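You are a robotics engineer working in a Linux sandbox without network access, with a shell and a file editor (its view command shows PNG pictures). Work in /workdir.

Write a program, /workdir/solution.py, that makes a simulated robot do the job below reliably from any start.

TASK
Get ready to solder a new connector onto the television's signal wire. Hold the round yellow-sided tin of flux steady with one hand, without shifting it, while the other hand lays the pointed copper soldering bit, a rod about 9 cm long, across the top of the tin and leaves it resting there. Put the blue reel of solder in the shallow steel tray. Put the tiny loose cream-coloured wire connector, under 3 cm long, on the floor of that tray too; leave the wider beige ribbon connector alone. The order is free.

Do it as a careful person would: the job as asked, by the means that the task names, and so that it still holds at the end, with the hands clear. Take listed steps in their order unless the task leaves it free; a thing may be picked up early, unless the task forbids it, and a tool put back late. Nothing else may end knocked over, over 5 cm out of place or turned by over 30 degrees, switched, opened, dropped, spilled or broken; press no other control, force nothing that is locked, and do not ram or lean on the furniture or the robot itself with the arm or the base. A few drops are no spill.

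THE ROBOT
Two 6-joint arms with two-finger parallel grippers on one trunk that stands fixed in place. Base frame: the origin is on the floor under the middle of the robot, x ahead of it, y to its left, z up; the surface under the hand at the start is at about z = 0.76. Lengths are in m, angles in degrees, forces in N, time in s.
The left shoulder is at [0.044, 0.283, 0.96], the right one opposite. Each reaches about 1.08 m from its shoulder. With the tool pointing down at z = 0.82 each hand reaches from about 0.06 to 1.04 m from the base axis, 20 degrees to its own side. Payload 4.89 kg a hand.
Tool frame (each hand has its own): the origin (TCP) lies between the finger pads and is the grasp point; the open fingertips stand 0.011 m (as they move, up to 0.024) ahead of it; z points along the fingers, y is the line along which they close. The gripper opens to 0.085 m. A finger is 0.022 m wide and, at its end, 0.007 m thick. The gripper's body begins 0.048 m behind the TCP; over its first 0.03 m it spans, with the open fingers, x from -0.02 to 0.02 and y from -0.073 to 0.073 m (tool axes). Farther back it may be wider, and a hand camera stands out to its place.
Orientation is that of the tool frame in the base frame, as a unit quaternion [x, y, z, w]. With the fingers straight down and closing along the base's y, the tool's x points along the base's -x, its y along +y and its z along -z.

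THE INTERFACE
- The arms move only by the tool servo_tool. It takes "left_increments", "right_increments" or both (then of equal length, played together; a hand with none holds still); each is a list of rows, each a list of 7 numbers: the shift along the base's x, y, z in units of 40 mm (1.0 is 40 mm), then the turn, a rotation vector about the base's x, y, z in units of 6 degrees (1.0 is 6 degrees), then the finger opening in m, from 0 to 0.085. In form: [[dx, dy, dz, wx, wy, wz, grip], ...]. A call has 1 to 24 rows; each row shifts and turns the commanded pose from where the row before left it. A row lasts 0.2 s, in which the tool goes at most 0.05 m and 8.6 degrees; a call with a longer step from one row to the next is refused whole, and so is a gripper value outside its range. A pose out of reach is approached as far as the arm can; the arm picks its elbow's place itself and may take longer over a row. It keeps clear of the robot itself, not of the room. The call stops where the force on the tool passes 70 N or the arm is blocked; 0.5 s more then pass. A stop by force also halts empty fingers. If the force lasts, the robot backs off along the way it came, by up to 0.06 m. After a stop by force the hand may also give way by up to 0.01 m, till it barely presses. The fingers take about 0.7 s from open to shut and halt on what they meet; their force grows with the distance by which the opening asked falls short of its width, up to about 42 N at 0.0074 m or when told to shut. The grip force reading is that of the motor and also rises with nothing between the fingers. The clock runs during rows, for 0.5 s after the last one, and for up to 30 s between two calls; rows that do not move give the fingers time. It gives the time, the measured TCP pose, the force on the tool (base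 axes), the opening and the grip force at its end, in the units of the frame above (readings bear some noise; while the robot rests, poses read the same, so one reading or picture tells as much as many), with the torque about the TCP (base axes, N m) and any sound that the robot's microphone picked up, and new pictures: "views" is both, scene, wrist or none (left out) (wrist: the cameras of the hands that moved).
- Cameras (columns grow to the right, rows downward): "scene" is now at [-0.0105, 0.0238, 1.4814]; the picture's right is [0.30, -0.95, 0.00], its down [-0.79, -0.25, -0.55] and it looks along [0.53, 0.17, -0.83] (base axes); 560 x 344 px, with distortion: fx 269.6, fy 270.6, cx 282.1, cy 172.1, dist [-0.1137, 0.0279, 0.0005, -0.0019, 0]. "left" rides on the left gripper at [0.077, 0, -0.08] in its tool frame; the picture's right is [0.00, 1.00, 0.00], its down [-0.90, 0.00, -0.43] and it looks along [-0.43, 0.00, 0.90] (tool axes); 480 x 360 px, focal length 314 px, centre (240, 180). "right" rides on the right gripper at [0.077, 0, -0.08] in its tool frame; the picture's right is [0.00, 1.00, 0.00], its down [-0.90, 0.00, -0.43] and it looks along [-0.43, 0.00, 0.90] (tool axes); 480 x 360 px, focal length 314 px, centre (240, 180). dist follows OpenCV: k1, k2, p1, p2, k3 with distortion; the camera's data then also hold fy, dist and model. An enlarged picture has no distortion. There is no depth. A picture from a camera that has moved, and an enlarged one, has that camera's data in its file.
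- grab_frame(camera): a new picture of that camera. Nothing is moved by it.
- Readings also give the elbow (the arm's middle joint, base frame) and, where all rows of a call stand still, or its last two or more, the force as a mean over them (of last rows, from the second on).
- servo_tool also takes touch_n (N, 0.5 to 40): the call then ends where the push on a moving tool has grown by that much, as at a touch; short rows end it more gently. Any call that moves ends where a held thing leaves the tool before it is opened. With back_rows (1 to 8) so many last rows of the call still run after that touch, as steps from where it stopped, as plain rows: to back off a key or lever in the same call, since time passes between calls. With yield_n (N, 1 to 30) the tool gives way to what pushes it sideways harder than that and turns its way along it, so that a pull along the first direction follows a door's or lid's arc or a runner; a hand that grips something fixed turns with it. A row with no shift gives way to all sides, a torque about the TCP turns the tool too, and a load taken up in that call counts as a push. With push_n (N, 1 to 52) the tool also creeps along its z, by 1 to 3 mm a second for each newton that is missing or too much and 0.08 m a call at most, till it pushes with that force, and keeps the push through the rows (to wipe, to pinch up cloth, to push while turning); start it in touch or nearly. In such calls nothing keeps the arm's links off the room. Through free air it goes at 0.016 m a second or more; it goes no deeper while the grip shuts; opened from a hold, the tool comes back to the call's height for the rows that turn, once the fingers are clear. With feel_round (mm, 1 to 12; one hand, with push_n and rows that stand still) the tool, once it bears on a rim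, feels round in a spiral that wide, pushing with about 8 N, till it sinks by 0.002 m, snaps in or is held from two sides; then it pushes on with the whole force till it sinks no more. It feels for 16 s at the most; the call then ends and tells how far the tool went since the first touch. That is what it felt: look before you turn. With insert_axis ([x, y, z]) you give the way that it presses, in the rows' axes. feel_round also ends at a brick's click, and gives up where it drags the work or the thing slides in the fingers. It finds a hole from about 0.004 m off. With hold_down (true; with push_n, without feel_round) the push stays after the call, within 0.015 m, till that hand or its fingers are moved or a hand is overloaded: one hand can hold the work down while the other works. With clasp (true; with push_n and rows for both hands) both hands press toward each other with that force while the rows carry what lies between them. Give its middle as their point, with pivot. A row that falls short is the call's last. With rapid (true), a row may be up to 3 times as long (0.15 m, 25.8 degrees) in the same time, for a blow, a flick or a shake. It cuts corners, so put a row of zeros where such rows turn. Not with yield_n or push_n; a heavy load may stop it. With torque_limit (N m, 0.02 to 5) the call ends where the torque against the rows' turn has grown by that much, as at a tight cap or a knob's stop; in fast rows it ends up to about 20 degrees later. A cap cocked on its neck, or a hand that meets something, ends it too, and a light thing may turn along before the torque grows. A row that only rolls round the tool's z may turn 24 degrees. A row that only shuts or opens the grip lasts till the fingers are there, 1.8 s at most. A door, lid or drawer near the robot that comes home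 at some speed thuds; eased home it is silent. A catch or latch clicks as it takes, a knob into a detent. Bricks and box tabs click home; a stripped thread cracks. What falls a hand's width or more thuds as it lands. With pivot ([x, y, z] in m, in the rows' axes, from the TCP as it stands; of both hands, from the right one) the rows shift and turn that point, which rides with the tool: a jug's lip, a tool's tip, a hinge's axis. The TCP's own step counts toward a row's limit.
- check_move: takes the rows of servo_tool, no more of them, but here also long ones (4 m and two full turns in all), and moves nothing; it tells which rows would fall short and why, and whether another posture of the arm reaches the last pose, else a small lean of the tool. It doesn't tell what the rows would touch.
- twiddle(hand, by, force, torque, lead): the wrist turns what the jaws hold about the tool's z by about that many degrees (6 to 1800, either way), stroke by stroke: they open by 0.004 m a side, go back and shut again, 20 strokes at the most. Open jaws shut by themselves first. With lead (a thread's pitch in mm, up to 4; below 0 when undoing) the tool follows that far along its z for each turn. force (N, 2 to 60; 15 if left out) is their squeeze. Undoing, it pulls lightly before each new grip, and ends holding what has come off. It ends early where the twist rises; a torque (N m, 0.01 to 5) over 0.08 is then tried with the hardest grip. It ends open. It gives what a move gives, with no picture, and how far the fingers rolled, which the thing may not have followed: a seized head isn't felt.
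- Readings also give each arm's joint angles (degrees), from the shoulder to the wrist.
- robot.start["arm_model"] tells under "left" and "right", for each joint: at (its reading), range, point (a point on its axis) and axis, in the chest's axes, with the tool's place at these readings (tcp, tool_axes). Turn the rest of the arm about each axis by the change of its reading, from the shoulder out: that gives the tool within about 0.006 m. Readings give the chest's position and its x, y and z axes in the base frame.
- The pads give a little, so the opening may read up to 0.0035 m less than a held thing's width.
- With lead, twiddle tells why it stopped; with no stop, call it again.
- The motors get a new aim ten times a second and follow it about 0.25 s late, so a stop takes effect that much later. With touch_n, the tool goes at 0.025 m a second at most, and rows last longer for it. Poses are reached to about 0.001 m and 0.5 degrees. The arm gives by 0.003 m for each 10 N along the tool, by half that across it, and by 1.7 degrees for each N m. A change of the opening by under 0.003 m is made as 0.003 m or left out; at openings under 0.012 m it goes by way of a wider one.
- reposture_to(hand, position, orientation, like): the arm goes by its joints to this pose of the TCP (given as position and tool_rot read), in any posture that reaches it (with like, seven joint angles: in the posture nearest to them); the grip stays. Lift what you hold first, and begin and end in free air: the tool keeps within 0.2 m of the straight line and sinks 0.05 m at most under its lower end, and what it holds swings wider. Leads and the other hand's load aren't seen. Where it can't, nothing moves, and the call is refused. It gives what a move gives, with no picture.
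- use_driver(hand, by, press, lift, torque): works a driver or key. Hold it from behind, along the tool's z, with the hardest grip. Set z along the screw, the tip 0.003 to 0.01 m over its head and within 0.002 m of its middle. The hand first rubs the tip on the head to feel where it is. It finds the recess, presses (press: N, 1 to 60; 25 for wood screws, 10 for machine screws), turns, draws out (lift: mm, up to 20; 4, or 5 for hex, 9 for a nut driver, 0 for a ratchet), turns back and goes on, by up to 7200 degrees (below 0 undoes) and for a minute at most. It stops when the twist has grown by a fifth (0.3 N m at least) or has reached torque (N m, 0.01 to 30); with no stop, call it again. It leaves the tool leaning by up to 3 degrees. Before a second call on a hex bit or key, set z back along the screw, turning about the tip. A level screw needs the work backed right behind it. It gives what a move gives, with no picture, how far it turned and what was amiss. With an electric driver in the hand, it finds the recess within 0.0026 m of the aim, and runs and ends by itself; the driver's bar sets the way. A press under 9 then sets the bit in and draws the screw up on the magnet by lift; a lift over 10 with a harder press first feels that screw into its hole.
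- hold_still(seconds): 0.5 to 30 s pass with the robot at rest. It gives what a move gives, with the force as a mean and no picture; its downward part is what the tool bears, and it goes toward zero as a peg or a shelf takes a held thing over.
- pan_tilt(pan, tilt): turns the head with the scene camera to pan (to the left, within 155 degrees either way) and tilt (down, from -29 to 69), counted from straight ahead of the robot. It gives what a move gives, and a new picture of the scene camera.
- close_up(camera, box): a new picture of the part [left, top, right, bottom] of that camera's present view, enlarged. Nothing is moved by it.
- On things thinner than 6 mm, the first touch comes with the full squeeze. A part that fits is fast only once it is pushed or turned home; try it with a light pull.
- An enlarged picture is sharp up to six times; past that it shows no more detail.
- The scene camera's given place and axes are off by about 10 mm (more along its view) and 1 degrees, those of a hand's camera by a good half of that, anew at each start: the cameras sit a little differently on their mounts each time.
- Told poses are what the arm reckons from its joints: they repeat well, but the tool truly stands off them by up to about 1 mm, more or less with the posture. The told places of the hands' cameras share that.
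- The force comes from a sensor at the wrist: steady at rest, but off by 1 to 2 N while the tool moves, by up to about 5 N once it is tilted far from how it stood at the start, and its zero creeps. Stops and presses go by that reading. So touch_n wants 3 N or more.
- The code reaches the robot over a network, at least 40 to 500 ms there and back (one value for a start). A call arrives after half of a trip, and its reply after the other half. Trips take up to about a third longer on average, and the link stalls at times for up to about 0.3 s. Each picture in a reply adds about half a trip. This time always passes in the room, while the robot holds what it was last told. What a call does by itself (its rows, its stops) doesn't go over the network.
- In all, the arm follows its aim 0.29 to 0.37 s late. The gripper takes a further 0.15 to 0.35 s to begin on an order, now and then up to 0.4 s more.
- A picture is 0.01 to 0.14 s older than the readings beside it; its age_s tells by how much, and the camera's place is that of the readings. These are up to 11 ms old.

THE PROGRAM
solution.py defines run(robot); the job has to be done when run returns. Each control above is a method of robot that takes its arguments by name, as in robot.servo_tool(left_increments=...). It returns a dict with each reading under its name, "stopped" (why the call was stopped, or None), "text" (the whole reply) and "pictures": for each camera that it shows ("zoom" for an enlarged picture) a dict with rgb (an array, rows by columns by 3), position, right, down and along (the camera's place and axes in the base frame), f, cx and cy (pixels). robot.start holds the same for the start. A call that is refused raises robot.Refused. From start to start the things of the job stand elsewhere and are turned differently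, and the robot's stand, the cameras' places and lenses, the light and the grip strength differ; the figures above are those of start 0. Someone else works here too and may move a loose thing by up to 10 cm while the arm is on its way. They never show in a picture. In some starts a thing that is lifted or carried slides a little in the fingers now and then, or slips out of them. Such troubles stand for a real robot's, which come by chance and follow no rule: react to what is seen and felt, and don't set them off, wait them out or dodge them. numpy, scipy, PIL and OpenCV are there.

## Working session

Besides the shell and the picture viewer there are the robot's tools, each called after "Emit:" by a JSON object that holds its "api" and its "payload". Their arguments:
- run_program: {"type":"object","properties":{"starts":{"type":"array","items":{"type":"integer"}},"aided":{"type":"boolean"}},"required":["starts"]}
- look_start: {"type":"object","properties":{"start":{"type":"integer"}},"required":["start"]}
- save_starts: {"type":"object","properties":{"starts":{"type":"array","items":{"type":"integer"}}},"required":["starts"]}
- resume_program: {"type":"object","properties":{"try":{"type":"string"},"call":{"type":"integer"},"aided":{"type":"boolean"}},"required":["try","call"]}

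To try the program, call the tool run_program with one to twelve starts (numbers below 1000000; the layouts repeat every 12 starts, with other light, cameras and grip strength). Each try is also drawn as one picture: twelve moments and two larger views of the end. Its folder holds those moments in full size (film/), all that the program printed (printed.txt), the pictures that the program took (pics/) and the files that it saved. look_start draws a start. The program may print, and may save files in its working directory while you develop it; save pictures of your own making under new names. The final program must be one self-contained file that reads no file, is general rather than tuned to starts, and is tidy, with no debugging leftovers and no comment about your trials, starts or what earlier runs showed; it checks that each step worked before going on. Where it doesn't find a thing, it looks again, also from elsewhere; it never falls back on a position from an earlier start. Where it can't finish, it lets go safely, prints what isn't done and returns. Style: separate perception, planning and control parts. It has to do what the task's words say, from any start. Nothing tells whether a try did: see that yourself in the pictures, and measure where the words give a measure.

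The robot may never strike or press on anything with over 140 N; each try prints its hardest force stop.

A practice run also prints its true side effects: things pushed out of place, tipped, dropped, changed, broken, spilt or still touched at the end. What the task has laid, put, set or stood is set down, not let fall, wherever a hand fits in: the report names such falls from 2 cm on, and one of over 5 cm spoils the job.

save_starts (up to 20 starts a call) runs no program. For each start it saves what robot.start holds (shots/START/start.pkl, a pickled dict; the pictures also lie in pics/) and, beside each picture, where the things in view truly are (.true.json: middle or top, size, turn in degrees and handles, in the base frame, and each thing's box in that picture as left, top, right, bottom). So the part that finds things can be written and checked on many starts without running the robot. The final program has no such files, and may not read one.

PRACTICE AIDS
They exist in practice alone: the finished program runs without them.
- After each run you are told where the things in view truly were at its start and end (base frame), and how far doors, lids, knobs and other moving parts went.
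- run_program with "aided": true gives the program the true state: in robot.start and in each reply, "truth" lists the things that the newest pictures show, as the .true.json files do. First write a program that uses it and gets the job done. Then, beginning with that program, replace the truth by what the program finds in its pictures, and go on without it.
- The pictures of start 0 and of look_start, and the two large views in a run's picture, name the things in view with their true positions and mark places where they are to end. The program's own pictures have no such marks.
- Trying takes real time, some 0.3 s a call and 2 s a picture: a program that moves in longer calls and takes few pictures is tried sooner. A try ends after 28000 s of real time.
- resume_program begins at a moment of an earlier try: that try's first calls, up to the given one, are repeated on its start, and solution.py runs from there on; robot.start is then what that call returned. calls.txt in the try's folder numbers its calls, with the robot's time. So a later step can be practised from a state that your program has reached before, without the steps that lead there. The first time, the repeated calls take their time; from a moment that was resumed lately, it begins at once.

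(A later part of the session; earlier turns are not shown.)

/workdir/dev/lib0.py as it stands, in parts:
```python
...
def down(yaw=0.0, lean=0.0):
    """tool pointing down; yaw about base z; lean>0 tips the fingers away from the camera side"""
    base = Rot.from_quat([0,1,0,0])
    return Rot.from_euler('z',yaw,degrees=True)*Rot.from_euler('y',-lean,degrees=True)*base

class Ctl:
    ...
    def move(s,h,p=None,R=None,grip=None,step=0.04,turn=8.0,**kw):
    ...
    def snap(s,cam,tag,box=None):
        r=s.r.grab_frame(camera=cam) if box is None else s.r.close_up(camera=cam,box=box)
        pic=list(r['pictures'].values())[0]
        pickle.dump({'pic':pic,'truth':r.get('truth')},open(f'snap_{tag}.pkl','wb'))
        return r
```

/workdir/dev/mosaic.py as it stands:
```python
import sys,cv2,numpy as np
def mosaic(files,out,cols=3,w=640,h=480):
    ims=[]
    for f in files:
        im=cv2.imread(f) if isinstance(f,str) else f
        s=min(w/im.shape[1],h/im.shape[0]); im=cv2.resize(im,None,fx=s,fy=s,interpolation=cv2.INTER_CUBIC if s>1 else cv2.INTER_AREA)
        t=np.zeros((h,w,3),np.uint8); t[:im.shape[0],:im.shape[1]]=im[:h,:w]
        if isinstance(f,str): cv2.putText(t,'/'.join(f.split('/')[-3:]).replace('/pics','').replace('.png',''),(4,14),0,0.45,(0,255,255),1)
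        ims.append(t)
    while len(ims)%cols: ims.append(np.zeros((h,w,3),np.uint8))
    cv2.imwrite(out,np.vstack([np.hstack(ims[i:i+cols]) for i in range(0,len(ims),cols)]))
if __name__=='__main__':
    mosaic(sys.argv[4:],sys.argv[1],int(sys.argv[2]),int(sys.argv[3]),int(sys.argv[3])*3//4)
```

```bash
cd /workdir; cut -c1-200 runs/003_start0/printed.txt | head -22; ls runs/003_start0/pics/*.png runs/003_start0/film; python3 -c "
import cv2;print(cv2.imread('runs/003_start0/film.png').shape)"
```

```text
left t 1.6 at [0.4397 0.1886 1.0053] err [-0.3  0.6 -0.4] 0.16 F [-0.4, -0.2, -0.1] w 0.0851 0.0
left t 4.8 at [0.4601 0.1927 0.8676] err [ 0.1 -0.6 -0.3] 0.15 F [1.1, -0.9, 0.1] w 0.0305 0.1
    None [('flux', [0.483, 0.061, 0.769], -108.0, 3, [0.76, 0.779]), ('copp', [0.46, 0.168, 0.765], -90.0, 0, [0.76, 0.77])]
left t 6.2 at [0.4606 0.1935 0.7975] err [ 0.6  0.2 -0.4] 0.23 F [0.9, -1.2, -0.3] w 0.0305 0.1
left t 7.5 at [0.4594 0.193  0.7879] err [-0.6 -0.3  0. ] 0.23 F [1.3, -0.9, -0.1] w 0.0305 0.0
left t 9.1 at [0.4594 0.193  0.7878] err [ 0.   0.  -0.1] 0.0 F [0.9, -1.2, -0.1] w 0.0104 41.9
    None [('flux', [0.483, 0.061, 0.769], -108.0, 3, [0.76, 0.779]), ('copp', [0.46, 0.168, 0.765], -89.0, 1, [0.76, 0.77])]
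left t 10.9 at [0.4604 0.1934 0.8483] err [0.4 0.1 0.4] 0.15 F [1.8, -0.7, -1.3] w 0.0104 42.0
    None [('flux', [0.483, 0.061, 0.769], -108.0, 3, [0.76, 0.779]), ('copp', [0.461, 0.169, 0.825], -89.0, 1, [0.82, 0.83])]
right t 14.4 at [0.4837 0.061  0.8674] err [ 0.7 -0.5 -0.3] 0.22 F [0.6, -0.7, -0.1] w 0.0725 0.0
    None [('flux', [0.483, 0.061, 0.769], -108.0, 3, [0.76, 0.779]), ('copp', [0.461, 0.169, 0.825], -89.0, 1, [0.82, 0.83])]
right t 15.8 at [0.4826 0.0618 0.8082] err [-0.4  0.3  0.5] 0.23 F [1.1, -0.1, 0.6] w 0.0725 0.1
right t 17.6 at [0.4833 0.0612 0.7869] err [ 0.3 -0.3 -0.8] 0.11 F [0.5, -0.6, 0.4] w 0.0725 0.1
right t 19.0 at [0.4833 0.0612 0.7869] err [0. 0. 0.] 0.0 F [0.9, -0.8, 0.4] w 0.0599 0.2
    None [('flux', [0.483, 0.061, 0.769], -108.0, 3, [0.76, 0.779]), ('copp', [0.461, 0.169, 0.825], -89.0, 1, [0.82, 0.83])]
right t 20.5 at [0.4834 0.0612 0.7869] err [0.1 0.  0. ] 0.0 F [0.7, -0.7, 0.6] w 0.0552 0.1
    None [('flux', [0.484, 0.061, 0.769], -108.0, 3, [0.76, 0.779]), ('copp', [0.461, 0.169, 0.825], -89.0, 1, [0.82, 0.83])]
right t 22.1 at [0.4833 0.0612 0.787 ] err [-0.1  0.   0.1] 0.0 F [0.6, -0.8, 0.6] w 0.0552 13.4
    None [('flux', [0.484, 0.061, 0.769], -108.0, 3, [0.76, 0.779]), ('copp', [0.461, 0.169, 0.825], -89.0, 1, [0.82, 0.83])]
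left t 23.6 at [0.4824 0.1566 0.8172] err [-0.6  0.3 -0.2] 0.15 F [0.9, -0.6, -1.2] w 0.0104 42.0
every row is in reach
left t 25.3 at [0.4836 0.0866 0.8171] err [ 0.6  0.3 -0.3] 0.0 F [1.2, -0.8, -0.2] w 0.0104 42.4
runs/003_start0/pics/000_left.png
runs/003_start0/pics/000_right.png
runs/003_start0/pics/000_scene.png
runs/003_start0/pics/003_left.png
runs/003_start0/pics/008_left.png
runs/003_start0/pics/010_left.png
runs/003_start0/pics/013_right.png
runs/003_start0/pics/017_right.png
runs/003_start0/pics/020_right.png
runs/003_start0/pics/022_right.png
runs/003_start0/pics/026_zoom.png
runs/003_start0/pics/029_right.png
runs/003_start0/pics/031_right.png
runs/003_start0/pics/033_left.png
runs/003_start0/pics/036_left.png
runs/003_start0/pics/039_right.png
runs/003_start0/pics/042_right.png
runs/003_start0/pics/046_right.png
runs/003_start0/pics/049_right.png

runs/003_start0/film:
00_0s.png
01_6s.png
02_14s.png
03_14s.png
04_20s.png
05_28s.png
06_33s.png
07_38s.png
08_46s.png
09_46s.png
10_52s.png
11_52s.png
(1000, 1280, 3)
```

View /workdir/runs/003_start0/film.png

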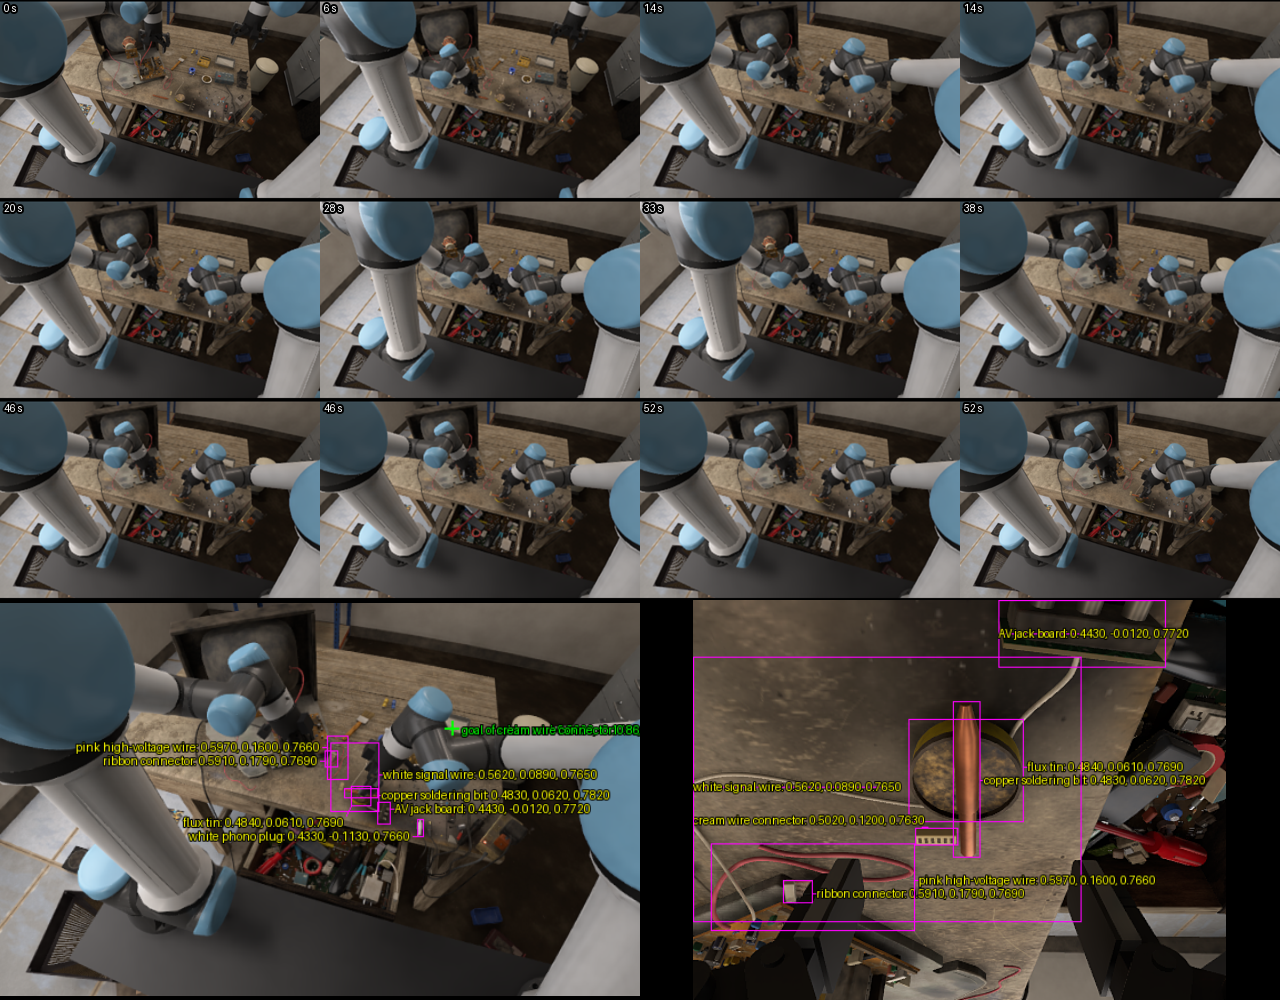

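```bash
cd /workdir; P=runs/003_start0/pics; python3 dev/mosaic.py view/m.png 3 600 $P/026_zoom.png $P/029_right.png $P/033_left.png $P/010_left.png $P/022_right.png $P/039_right.png; cat $P/029_right.json; python3 - <<'E'
import pickle
for t in 'gl':
    d=pickle.load(open(f'/workdir/runs/003_start0/snap_{t}.pkl','rb'))
    for x in d['truth']:
        if 'jack' in x['name'] or 'phono' in x['name']: print(x)
E
```

```text
{"position": [0.4829, -0.0394, 0.8354], "right": [-1.0, 0.0012, 0.0022], "down": [0.0024, 0.6993, 0.7148], "along": [-0.0007, 0.7148, -0.6993], "f": 313.5, "cx": 240.0, "cy": 180.0, "age_s": 0.041}{'name': 'AV jack board', 'centre': [0.443, -0.012, 0.772], 'size': [0.056, 0.024, 0.021], 'yaw': -7.0, 'tilt': 90, 'foot_top_z': [0.76, 0.784]}
{'name': 'AV jack board', 'centre': [0.443, -0.012, 0.772], 'size': [0.056, 0.024, 0.021], 'yaw': -7.0, 'tilt': 90, 'foot_top_z': [0.76, 0.784]}
{'name': 'white phono plug', 'centre': [0.433, -0.113, 0.766], 'size': [0.011, 0.013, 0.049], 'yaw': -14.0, 'tilt': 91, 'foot_top_z': [0.76, 0.772]}
```

View /workdir/view/m.png

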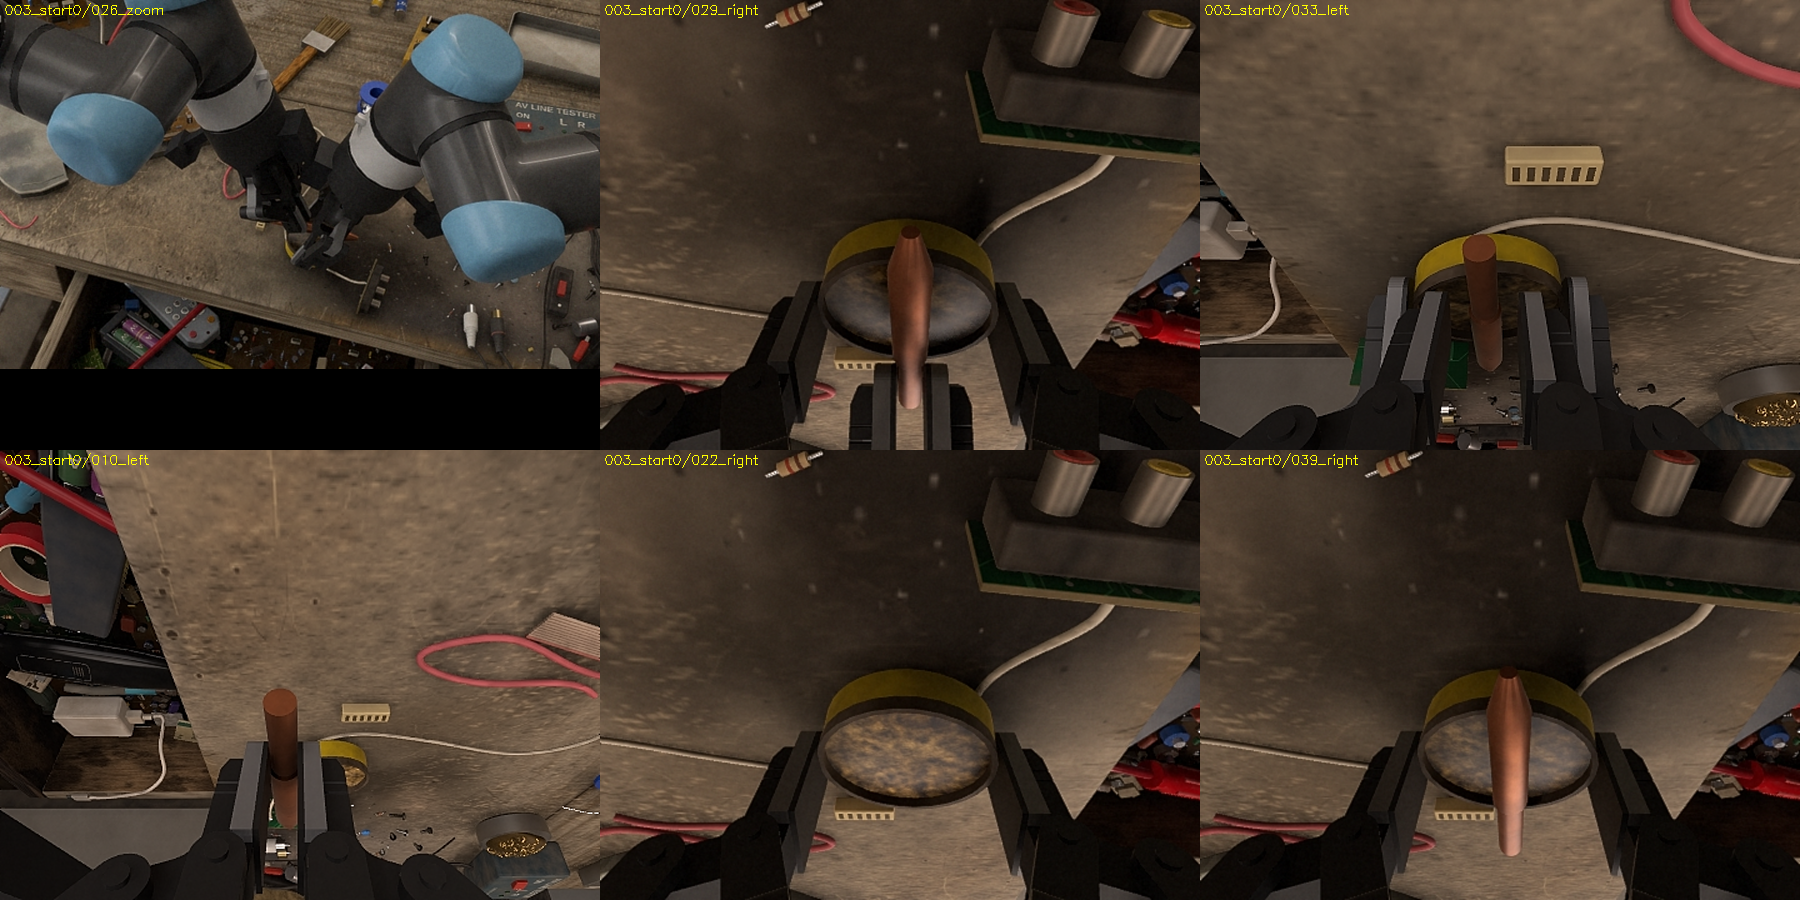

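```bash
cd /workdir; cat > dev/e3.py <<'E'
def proj(pic,P):
    d=np.array(P)-pic['position']; z=d@pic['along']
    return np.array([pic['cx']+pic['f']*(d@pic['right'])/z,pic['cy']+pic['f']*(d@pic['down'])/z])
def run(robot):
    c=Ctl(robot)
    c.move('left',[0.40,0.33,1.08])
    r=robot.pan_tilt(pan=0,tilt=35); c.last=r; cam=r['pictures']['scene']
    P=np.array([0.55,0.0,1.05])
    v=cam['position']-(P+[0,-0.1,0]); v/=np.linalg.norm(v)
    z=np.array([0,1.0,0]); z=z-v*(z@v); z/=np.linalg.norm(z)
    for tag,(x,y) in {'a':(np.cross(v,z),v),'b':(-v,np.cross(z,-v))}.items():
        R=Rot.from_matrix(np.array([x,y,z]).T)
        try:
            c.last=robot.reposture_to(hand='right',position=list(P),orientation=list(R.as_quat()))
        except robot.Refused as e: print(e); continue
        for g in (0.085,0.01):
            c.move('right',grip=g)
            u=proj(cam,P+[0,-0.1,0]); r=c.snap('scene',tag+str(g),[u[0]-80,u[1]-60,u[0]+80,u[1]+60])
            pickle.dump((r['pictures']['zoom'],c.last['right_position'],c.last['right_tool_rot']),open(f'g_{tag}{g}.pkl','wb'))
    c.last=robot.reposture_to(hand='right',position=[0.45,-0.05,1.0],orientation=[0,1,0,0])
    # fingertip reach against opening; how increments add up
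    for g in (0.0,0.01,0.025,0.04,0.055,0.07):
        c.move('right',[0.60,0.03,0.80],down(0,0),grip=g)
        c.move('right',[0.60,0.03,0.77],step=0.002,touch_n=3)
        r=robot.hold_still(seconds=0.5); c.last=r; print('  g',g,r['right_position'],r['right_wrist_force'],r['right_grip_width'])
        c.move('right',[0.60,0.03,0.80])
    for i in range(6):
        r=robot.servo_tool(right_increments=[[0.25*(-1)**i,0,0,0,0,0,0.07]]); print(r['right_position'])
E
cat dev/lib0.py dev/e3.py > solution.py
```

```text
(no output)
```

Emit:
{"api": "run_program", "payload": {"starts": [0]}}

```text
start 0: the program ran to its end; ended at 73 s after 43 calls; force stops 0; side effects: none; picture: runs/004_start0/film.png
truly, at the start (base frame, m): flux tin middle [0.483, 0.061, 0.769], turned -108.0 degrees; copper soldering bit middle [0.46, 0.168, 0.765], turned -90.0 degrees; solder reel middle [0.69, 0.036, 0.773], turned 171.0 degrees; parts tray top [0.86, -0.17, 0.763], turned -95.0 degrees; cream wire connector middle [0.502, 0.12, 0.763], turned -180.0 degrees; neck board harness middle [0.566, 0.342, 0.874]; anode lead middle [0.683, 0.32, 0.897]; yoke harness middle [0.652, 0.367, 0.867]; TV main board middle [0.647, 0.294, 0.807], turned -57.0 degrees; ribbon connector middle [0.591, 0.179, 0.769], turned -13.0 degrees; pink high-voltage wire middle [0.597, 0.16, 0.766]; tester switch middle [0.687, -0.135, 0.795], turned to -10.0 degrees (shut -10.0, open 10.0); white signal wire middle [0.562, 0.089, 0.765]; AV line tester middle [0.7, -0.17, 0.777], turned -86.0 degrees; opened television middle [0.644, 0.408, 0.926], turned -57.0 degrees; screw middle [0.589, -0.126, 0.762], turned 130.0 degrees
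truly, at the end (base frame, m): flux tin middle [0.483, 0.061, 0.769], turned -108.0 degrees; copper soldering bit middle [0.46, 0.168, 0.765], turned -90.0 degrees; solder reel middle [0.69, 0.036, 0.773], turned 171.0 degrees; cream wire connector middle [0.502, 0.12, 0.763], turned -180.0 degrees; white signal wire middle [0.562, 0.089, 0.765]; screw middle [0.552, -0.04, 0.762], turned -175.0 degrees; resistor middle [0.536, -0.037, 0.761], turned 40.0 degrees; brass wool tip cleaner middle [0.66, -0.065, 0.773], turned -90.0 degrees; screw middle [0.587, -0.081, 0.762], turned -120.0 degrees; screw middle [0.564, -0.082, 0.762], turned 160.0 degrees; pink high-voltage wire middle [0.597, 0.16, 0.766]; ribbon connector middle [0.591, 0.179, 0.769], turned -13.0 degrees; screw middle [0.589, -0.126, 0.762], turned 130.0 degrees; AV jack board middle [0.443, -0.012, 0.772], turned -7.0 degrees; tester switch middle [0.687, -0.135, 0.795], turned to -10.0 degrees (shut -10.0, open 10.0); black test button middle [0.803, -0.002, 0.78], slid to -0.0 (shut 0.0, open 0.001)
truly, parts that move: tester switch turns from -10 (shut) to 10 (open) degrees: -10 at the start, -10 to -10 on the way, -10 at the end; black test button slides from 0 (shut) to 1 (open) mm: -0 at the start, -0 to -0 on the way, -0 at the end
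e commanded pose now lies on the row's line, as far along as the tool got
right t 36.9 at [0.6    0.0308 0.7837] err [ 0.   0.8 13.7] 0.0 F [1.1, 0.1, 1.1] w 0.0101 0.0
  g 0.01 [0.6, 0.0308, 0.7837] [1.0, 0.3, 0.7] 0.0101
right t 39.1 at [0.5999 0.0297 0.7999] err [-0.1 -0.3 -0.1] 0.0 F [0.5, 0.2, -0.2] w 0.0101 0.1
right t 40.8 at [0.5999 0.0298 0.8   ] err [-0.1 -0.2  0. ] 0.2 F [0.2, 0.2, -0.3] w 0.0249 0.0
STOP stopped in row 11 (right hand): the force on the tool changed by as much as was asked; the commanded pose now lies on the row's line, as far along as the tool got
right t 43.7 at [0.6    0.0302 0.7832] err [ 0.   0.2 13.2] 0.11 F [0.6, 0.6, 0.5] w 0.0249 0.1
  g 0.025 [0.5999, 0.0302, 0.7833] [0.2, 0.3, 0.2] 0.0249
right t 45.9 at [0.5998 0.0301 0.7999] err [-0.2  0.1 -0.1] 0.0 F [0.4, 0.1, -0.7] w 0.0249 0.0
right t 47.6 at [0.6009 0.03   0.8004] err [0.9 0.  0.4] 0.2 F [0.8, 0.4, 0.0] w 0.04 0.0
STOP stopped in row 12 (right hand): the force on the tool changed by as much as was asked; the commanded pose now lies on the row's line, as far along as the tool got
right t 50.6 at [0.5992 0.0298 0.7821] err [-0.8 -0.2 12.1] 0.11 F [0.5, 0.1, 0.9] w 0.04 0.2
  g 0.04 [0.5992, 0.0298, 0.7822] [0.5, 0.1, 0.5] 0.04
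right t 52.7 at [0.6001 0.0298 0.7996] err [ 0.1 -0.2 -0.4] 0.0 F [0.8, 0.1, -0.1] w 0.04 0.0
right t 54.4 at [0.6003 0.0301 0.7997] err [ 0.3  0.1 -0.3] 0.43 F [0.3, -0.1, 0.0] w 0.0549 0.1
STOP stopped in row 13 (right hand): the force on the tool changed by as much as was asked; the commanded pose now lies on the row's line, as far along as the tool got
right t 57.6 at [0.6003 0.0301 0.78  ] err [ 0.3  0.1 10. ] 0.0 F [0.5, 0.0, 0.4] w 0.0549 0.0
  g 0.055 [0.6003, 0.0302, 0.78] [0.4, 0.0, 0.1] 0.0549
right t 59.8 at [0.6004 0.0301 0.7994] err [ 0.4  0.1 -0.6] 0.0 F [0.8, 0.0, -0.2] w 0.0549 0.0
right t 61.5 at [0.5996 0.03   0.8005] err [-0.4  0.   0.5] 0.28 F [0.7, 0.0, 0.0] w 0.07 0.1
STOP stopped in row 14 (right hand): the force on the tool changed by as much as was asked; the commanded pose now lies on the row's line, as far along as the tool got
right t 65.0 at [0.5997 0.0295 0.7775] err [-0.3 -0.5  7.5] 0.11 F [1.0, 0.1, 1.7] w 0.07 0.1
  g 0.07 [0.5997, 0.0295, 0.7776] [0.8, 0.2, 1.4] 0.07
right t 67.2 at [0.5997 0.0305 0.7995] err [-0.3  0.5 -0.5] 0.11 F [1.0, -0.2, -0.1] w 0.07 0.0
[0.6104, 0.0304, 0.7996]
[0.6, 0.0305, 0.7995]
[0.6102, 0.0303, 0.7995]
[0.6002, 0.0301, 0.7994]
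[0.6098, 0.0306, 0.7995]
[0.6004, 0.0305, 0.7995]
```

```bash
cd /workdir; head -12 runs/004_start0/printed.txt | cut -c1-160; python3 - <<'E'
import pickle,numpy as np,cv2,glob
from scipy.spatial.transform import Rotation as Rot
out=[]
for f in sorted(glob.glob('/workdir/runs/004_start0/g_*.pkl')):
    pic,p,q=pickle.load(open(f,'rb')); M=Rot.from_quat(q).as_matrix()
    ax=0 if '/g_a' in f else 1
    s=0.0004
    zz,aa=np.meshgrid(np.arange(0.04,-0.30,-s),np.arange(0.12,-0.12,-s))
    P=np.array(p)+zz[...,None]*M[:,2]+aa[...,None]*M[:,ax]
    d=P-pic['position']; z=d@pic['along']
    u=pic['cx']+pic['f']*(d@pic['right'])/z; v=pic['cy']+pic['f']*(d@pic['down'])/z
    im=cv2.remap(pic['rgb'][:,:,::-1].copy(),u.astype('f4'),v.astype('f4'),cv2.INTER_CUBIC)
    im=(255*(im/255.)**0.5).astype('u1')
    for k in np.arange(0.04,-0.30,-0.02):
        x=int((0.04-k)/s); cv2.line(im,(x,0),(x,600),(0,160,0),1); cv2.putText(im,'%d'%round(k*1000),(x+1,12),0,0.4,(0,255,255),1)
    for k in np.arange(0.12,-0.12,-0.02):
        y=int((0.12-k)/s); cv2.line(im,(0,y),(850,y),(0,160,0),1); cv2.putText(im,'%d'%round(k*1000),(0,y-2),0,0.4,(0,255,255),1)
    out.append(im[:600,:850])
cv2.imwrite('/workdir/view/m.png',np.vstack([np.hstack(out[:2]),np.hstack(out[2:])]))
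E
```

```text
left t 2.0 at [0.3999 0.3299 1.0797] err [-0.1 -0.1 -0.3] 0.16 F [-0.2, 0.1, -0.4] w 0.0851 0.0
right t 8.9 at [0.5501 0.     1.05  ] err [-0.2  0.2  0. ] 0.0 F [0.5, -0.2, -0.9] w 0.0851 0.1
right t 11.1 at [0.5501 0.     1.05  ] err [0. 0. 0.] 0.0 F [0.7, -0.1, -0.6] w 0.0095 0.0
right t 19.6 at [5.5000e-01 1.0000e-04 1.0505e+00] err [0.  0.  0.1] 0.0 F [0.9, -1.0, -1.0] w 0.0848 0.1
right t 21.9 at [5.5000e-01 1.0000e-04 1.0505e+00] err [0. 0. 0.] 0.0 F [0.8, -0.9, -1.2] w 0.0095 0.0
right t 27.4 at [0.6004 0.0303 0.7999] err [ 0.4  0.3 -0.1] 0.11 F [1.1, -0.4, 0.1] w 0.0 34.1
STOP stopped in row 11 (right hand): the force on the tool changed by as much as was asked; the commanded pose now lies on the row's line, as far along as the t
right t 30.2 at [0.6008 0.0298 0.7833] err [ 0.8 -0.2 13.3] 0.16 F [1.0, -0.3, 1.1] w 0.0 34.0
  g 0.0 [0.6008, 0.0298, 0.7833] [0.7, -0.5, 0.6] 0.0
right t 32.4 at [0.5995 0.0296 0.8001] err [-0.5 -0.4  0.1] 0.0 F [0.6, 0.1, -0.6] w 0.0 33.3
right t 34.1 at [0.6007 0.0305 0.8003] err [0.7 0.5 0.3] 0.49 F [0.2, 0.0, -0.2] w 0.0101 0.1
STOP stopped in row 11 (right hand): the force on the tool changed by as much as was asked; the commanded pose now lies on the row's line, as far along as the t
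```

View /workdir/view/m.png

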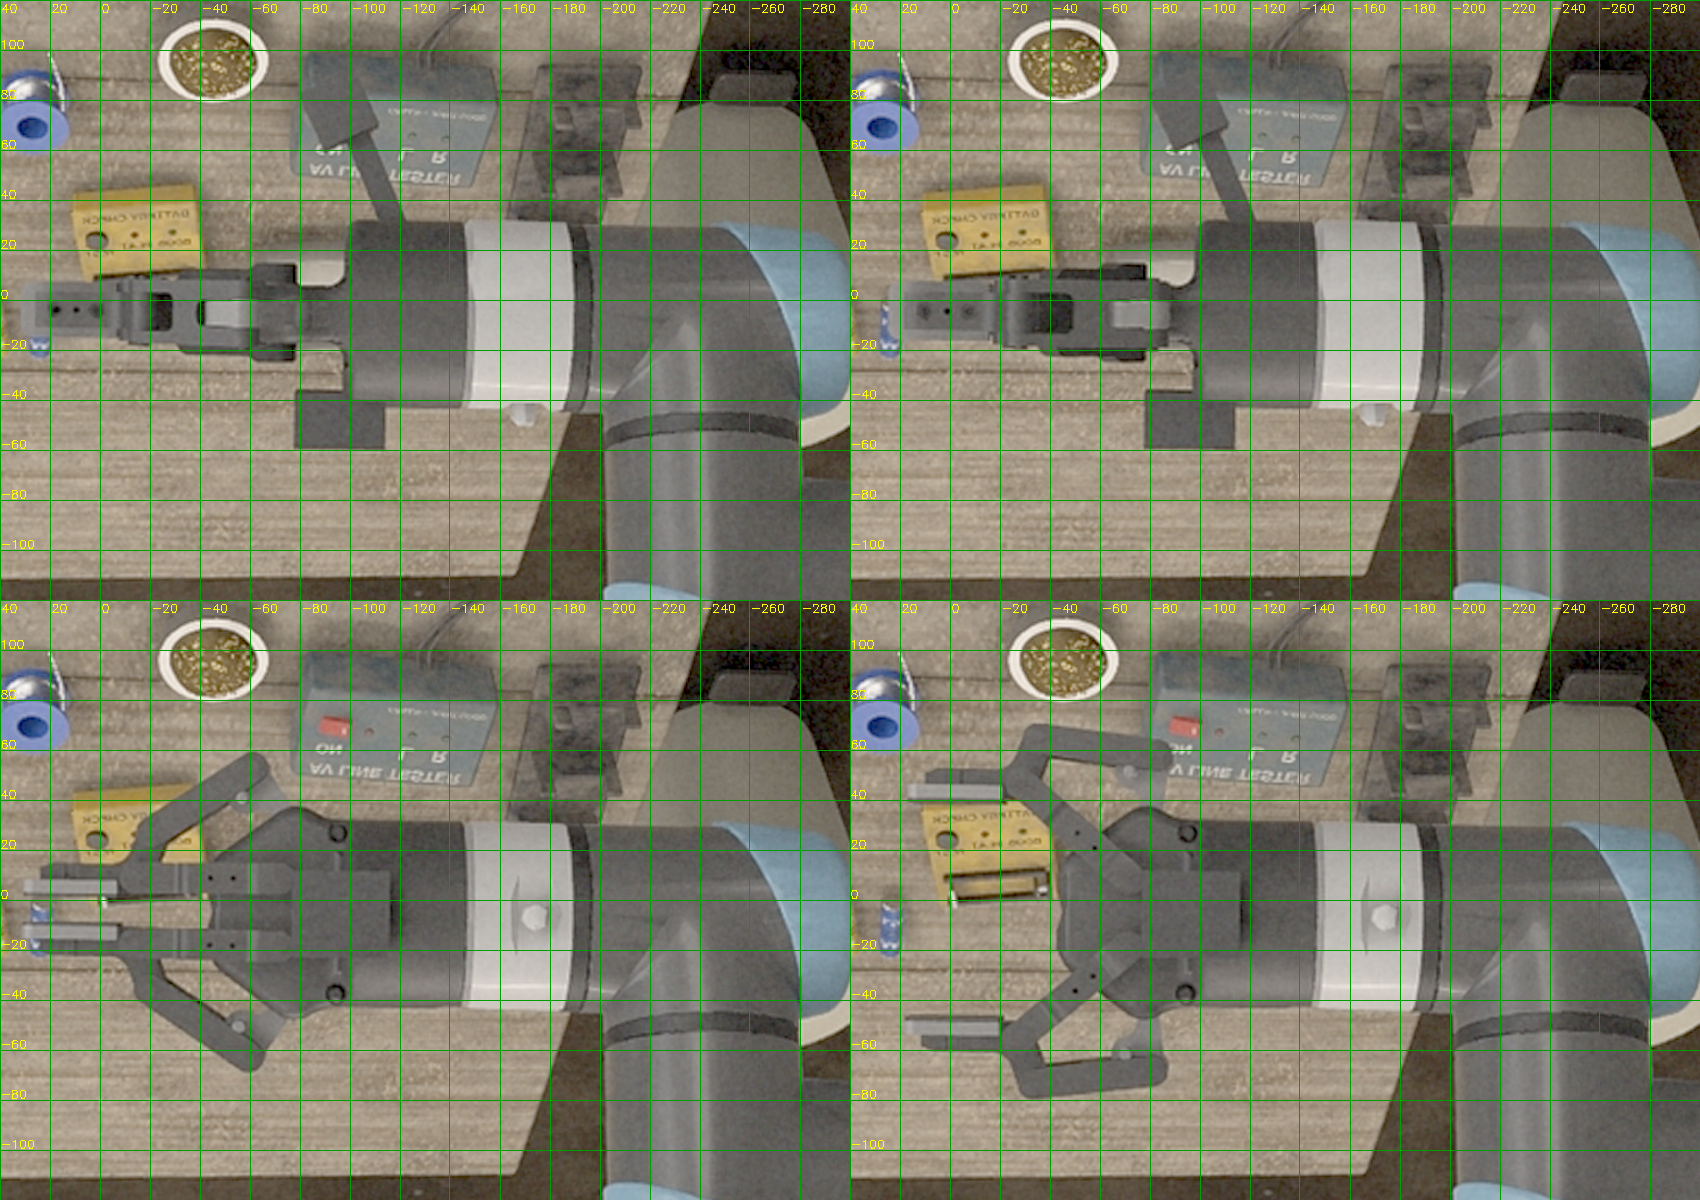

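```bash
cd /workdir; cat > dev/e4.py <<'E'
def proj(pic,P):
    d=np.array(P)-pic['position']; z=d@pic['along']
    return np.array([pic['cx']+pic['f']*(d@pic['right'])/z,pic['cy']+pic['f']*(d@pic['down'])/z])
def lookat(c,P,yaw,lean,dist,tag,half):
    R=down(yaw,lean); M=R.as_matrix()
    al=M@np.array([-0.43,0,0.903]); cam=np.array(P)-al*dist
    c.move('right',cam-M@np.array([0.077,0,-0.08]),R)
    c.snap('right',tag,[240-half,180-half*.75,240+half,180+half*.75])
def run(robot):
    c=Ctl(robot); c.T=robot.start['truth']
    c.move('left',[0.38,0.33,1.05])
    P=[0.69,0.036,0.77]
    lookat(c,P,0,-25,0.25,'a',70)
    lookat(c,P,0,30,0.25,'b',70)
    lookat(c,P,90,30,0.25,'c',70)
    lookat(c,P,45,0,0.25,'d',70)
    lookat(c,[0.86,-0.17,0.77],0,0,0.25,'e',100)
    lookat(c,[0.86,-0.17,0.77],90,30,0.25,'f',100)
    lookat(c,[0.502,0.12,0.763],0,0,0.25,'g',40)
    lookat(c,[0.502,0.12,0.763],60,20,0.25,'h',40)
    c.move('right',[0.665,0.05,0.86],down(0,0),grip=0.0)
    c.move('right',[0.665,0.05,0.7855]); 
    c.move('right',[0.665,0.005,0.7855],step=0.004)
    r=c.snap('right','i'); print([t for t in r['truth'] if 'reel' in t['name']])
    c.move('right',[0.665,0.005,0.9])
E
cat dev/lib0.py dev/e4.py > solution.py
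```

```text
(no output)
```

Emit:
{"api": "run_program", "payload": {"starts": [0], "aided": true}}

```text
start 0: the program ran to its end; ended at 34 s after 22 calls; force stops 0; side effects: none; picture: runs/005_start0/film.png
truly, at the start (base frame, m): flux tin middle [0.483, 0.061, 0.769], turned -108.0 degrees; copper soldering bit middle [0.46, 0.168, 0.765], turned -90.0 degrees; solder reel middle [0.69, 0.036, 0.773], turned 171.0 degrees; parts tray top [0.86, -0.17, 0.763], turned -95.0 degrees; cream wire connector middle [0.502, 0.12, 0.763], turned -180.0 degrees; neck board harness middle [0.566, 0.342, 0.874]; anode lead middle [0.683, 0.32, 0.897]; yoke harness middle [0.652, 0.367, 0.867]; TV main board middle [0.647, 0.294, 0.807], turned -57.0 degrees; ribbon connector middle [0.591, 0.179, 0.769], turned -13.0 degrees; pink high-voltage wire middle [0.597, 0.16, 0.766]; tester switch middle [0.687, -0.135, 0.795], turned to -10.0 degrees (shut -10.0, open 10.0); white signal wire middle [0.562, 0.089, 0.765]; AV line tester middle [0.7, -0.17, 0.777], turned -86.0 degrees; opened television middle [0.644, 0.408, 0.926], turned -57.0 degrees; screw middle [0.589, -0.126, 0.762], turned 130.0 degrees
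truly, at the end (base frame, m): flux tin middle [0.483, 0.061, 0.769], turned -108.0 degrees; copper soldering bit middle [0.46, 0.168, 0.765], turned -90.0 degrees; solder reel middle [0.687, 0.018, 0.773], turned -152.0 degrees; parts tray top [0.86, -0.17, 0.763], turned -95.0 degrees; cream wire connector middle [0.502, 0.12, 0.763], turned -180.0 degrees; brass wool tip cleaner middle [0.66, -0.065, 0.773], turned -90.0 degrees; tester switch middle [0.687, -0.135, 0.795], turned to -10.0 degrees (shut -10.0, open 10.0); screw middle [0.587, -0.081, 0.762], turned -120.0 degrees; white signal wire middle [0.562, 0.089, 0.765]; screw middle [0.589, -0.126, 0.762], turned 130.0 degrees; battery checker middle [0.82, -0.03, 0.775], turned 82.0 degrees; dusting brush middle [0.76, 0.134, 0.766], turned -20.0 degrees; AV line tester middle [0.7, -0.17, 0.777], turned -86.0 degrees; pink high-voltage wire middle [0.597, 0.16, 0.766]; ribbon connector middle [0.591, 0.179, 0.769], turned -13.0 degrees; neck board harness middle [0.566, 0.342, 0.874]
truly, parts that move: tester switch turns from -10 (shut) to 10 (open) degrees: -10 at the start, -10 to -10 on the way, -10 at the end; black test button slides from 0 (shut) to 1 (open) mm: -0 at the start, -0 to -0 on the way, -0 at the end; sprung battery contact slides from 0 (shut) to 4 (open) mm: -0 at the start, -0 to -0 on the way, -0 at the end; bench drawer slides from 0 (shut) to 330 (open) mm: 216 at the start, 216 to 216 on the way, 216 at the end
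left t 2.0 at [0.3798 0.3299 1.0498] err [-0.2 -0.1 -0.2] 0.26 F [-0.2, 0.1, -0.3] w 0.0851 0.1
right t 4.7 at [0.7236 0.0355 0.9144] err [-0.4 -0.5 -0.6] 0.18 F [0.8, -0.5, 1.1] w 0.0851 0.0
right t 7.2 at [0.5915 0.036  0.882 ] err [0.8 0.  1. ] 0.26 F [0.6, 0.9, -0.4] w 0.0851 0.1
right t 10.7 at [ 0.6891 -0.0633  0.8802] err [-0.9 -0.  -0.8] 0.39 F [0.2, 0.1, -0.3] w 0.0851 0.0
right t 13.2 at [0.6681 0.0148 0.916 ] err [-0.3  0.4  0.2] 0.23 F [0.9, 0.0, -0.2] w 0.0851 0.0
right t 15.6 at [ 0.8302 -0.1706  0.9158] err [ 0.7 -0.6  0. ] 0.41 F [1.0, 0.4, 0.1] w 0.0851 0.1
right t 19.1 at [ 0.8602 -0.269   0.8814] err [0.2 0.3 0.4] 0.38 F [0.7, 0.0, 0.3] w 0.0851 0.0
right t 22.9 at [0.4707 0.1204 0.9088] err [-0.8  0.4  0. ] 0.47 F [0.9, -0.1, 0.0] w 0.0851 0.0
right t 25.5 at [0.4633 0.0521 0.89  ] err [0.6 0.1 0.5] 0.2 F [0.7, 0.2, -0.2] w 0.0851 0.0
right t 28.2 at [0.6644 0.0498 0.8598] err [-0.6 -0.2 -0.2] 0.58 F [-0.5, -0.5, -0.3] w 0.0 32.6
right t 29.4 at [0.6653 0.0497 0.7855] err [ 0.3 -0.3  0. ] 0.11 F [0.5, -0.2, 0.3] w 0.0 32.4
right t 32.6 at [0.6655 0.0056 0.785 ] err [ 0.5  0.6 -0.5] 0.0 F [0.1, 0.1, -0.4] w 0.0 33.0
[{'name': 'solder reel', 'centre': [0.687, 0.018, 0.773], 'size': [0.069, 0.04, 0.026], 'yaw': -153.0, 'tilt': 0, 'foot_top_z': [0.76, 0.786]}]
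right t 34.3 at [0.6646 0.0054 0.9006] err [-0.4  0.4  0.6] 0.11 F [0.6, -0.3, -0.8] w 0.0 32.7
```

```bash
cd /workdir; P=$(ls -d runs/*|tail -1)/pics; python3 dev/mosaic.py view/m.png 3 560 $P/*zoom.png $(ls $P/*right.png|tail -1)
```

```text
(no output)
```

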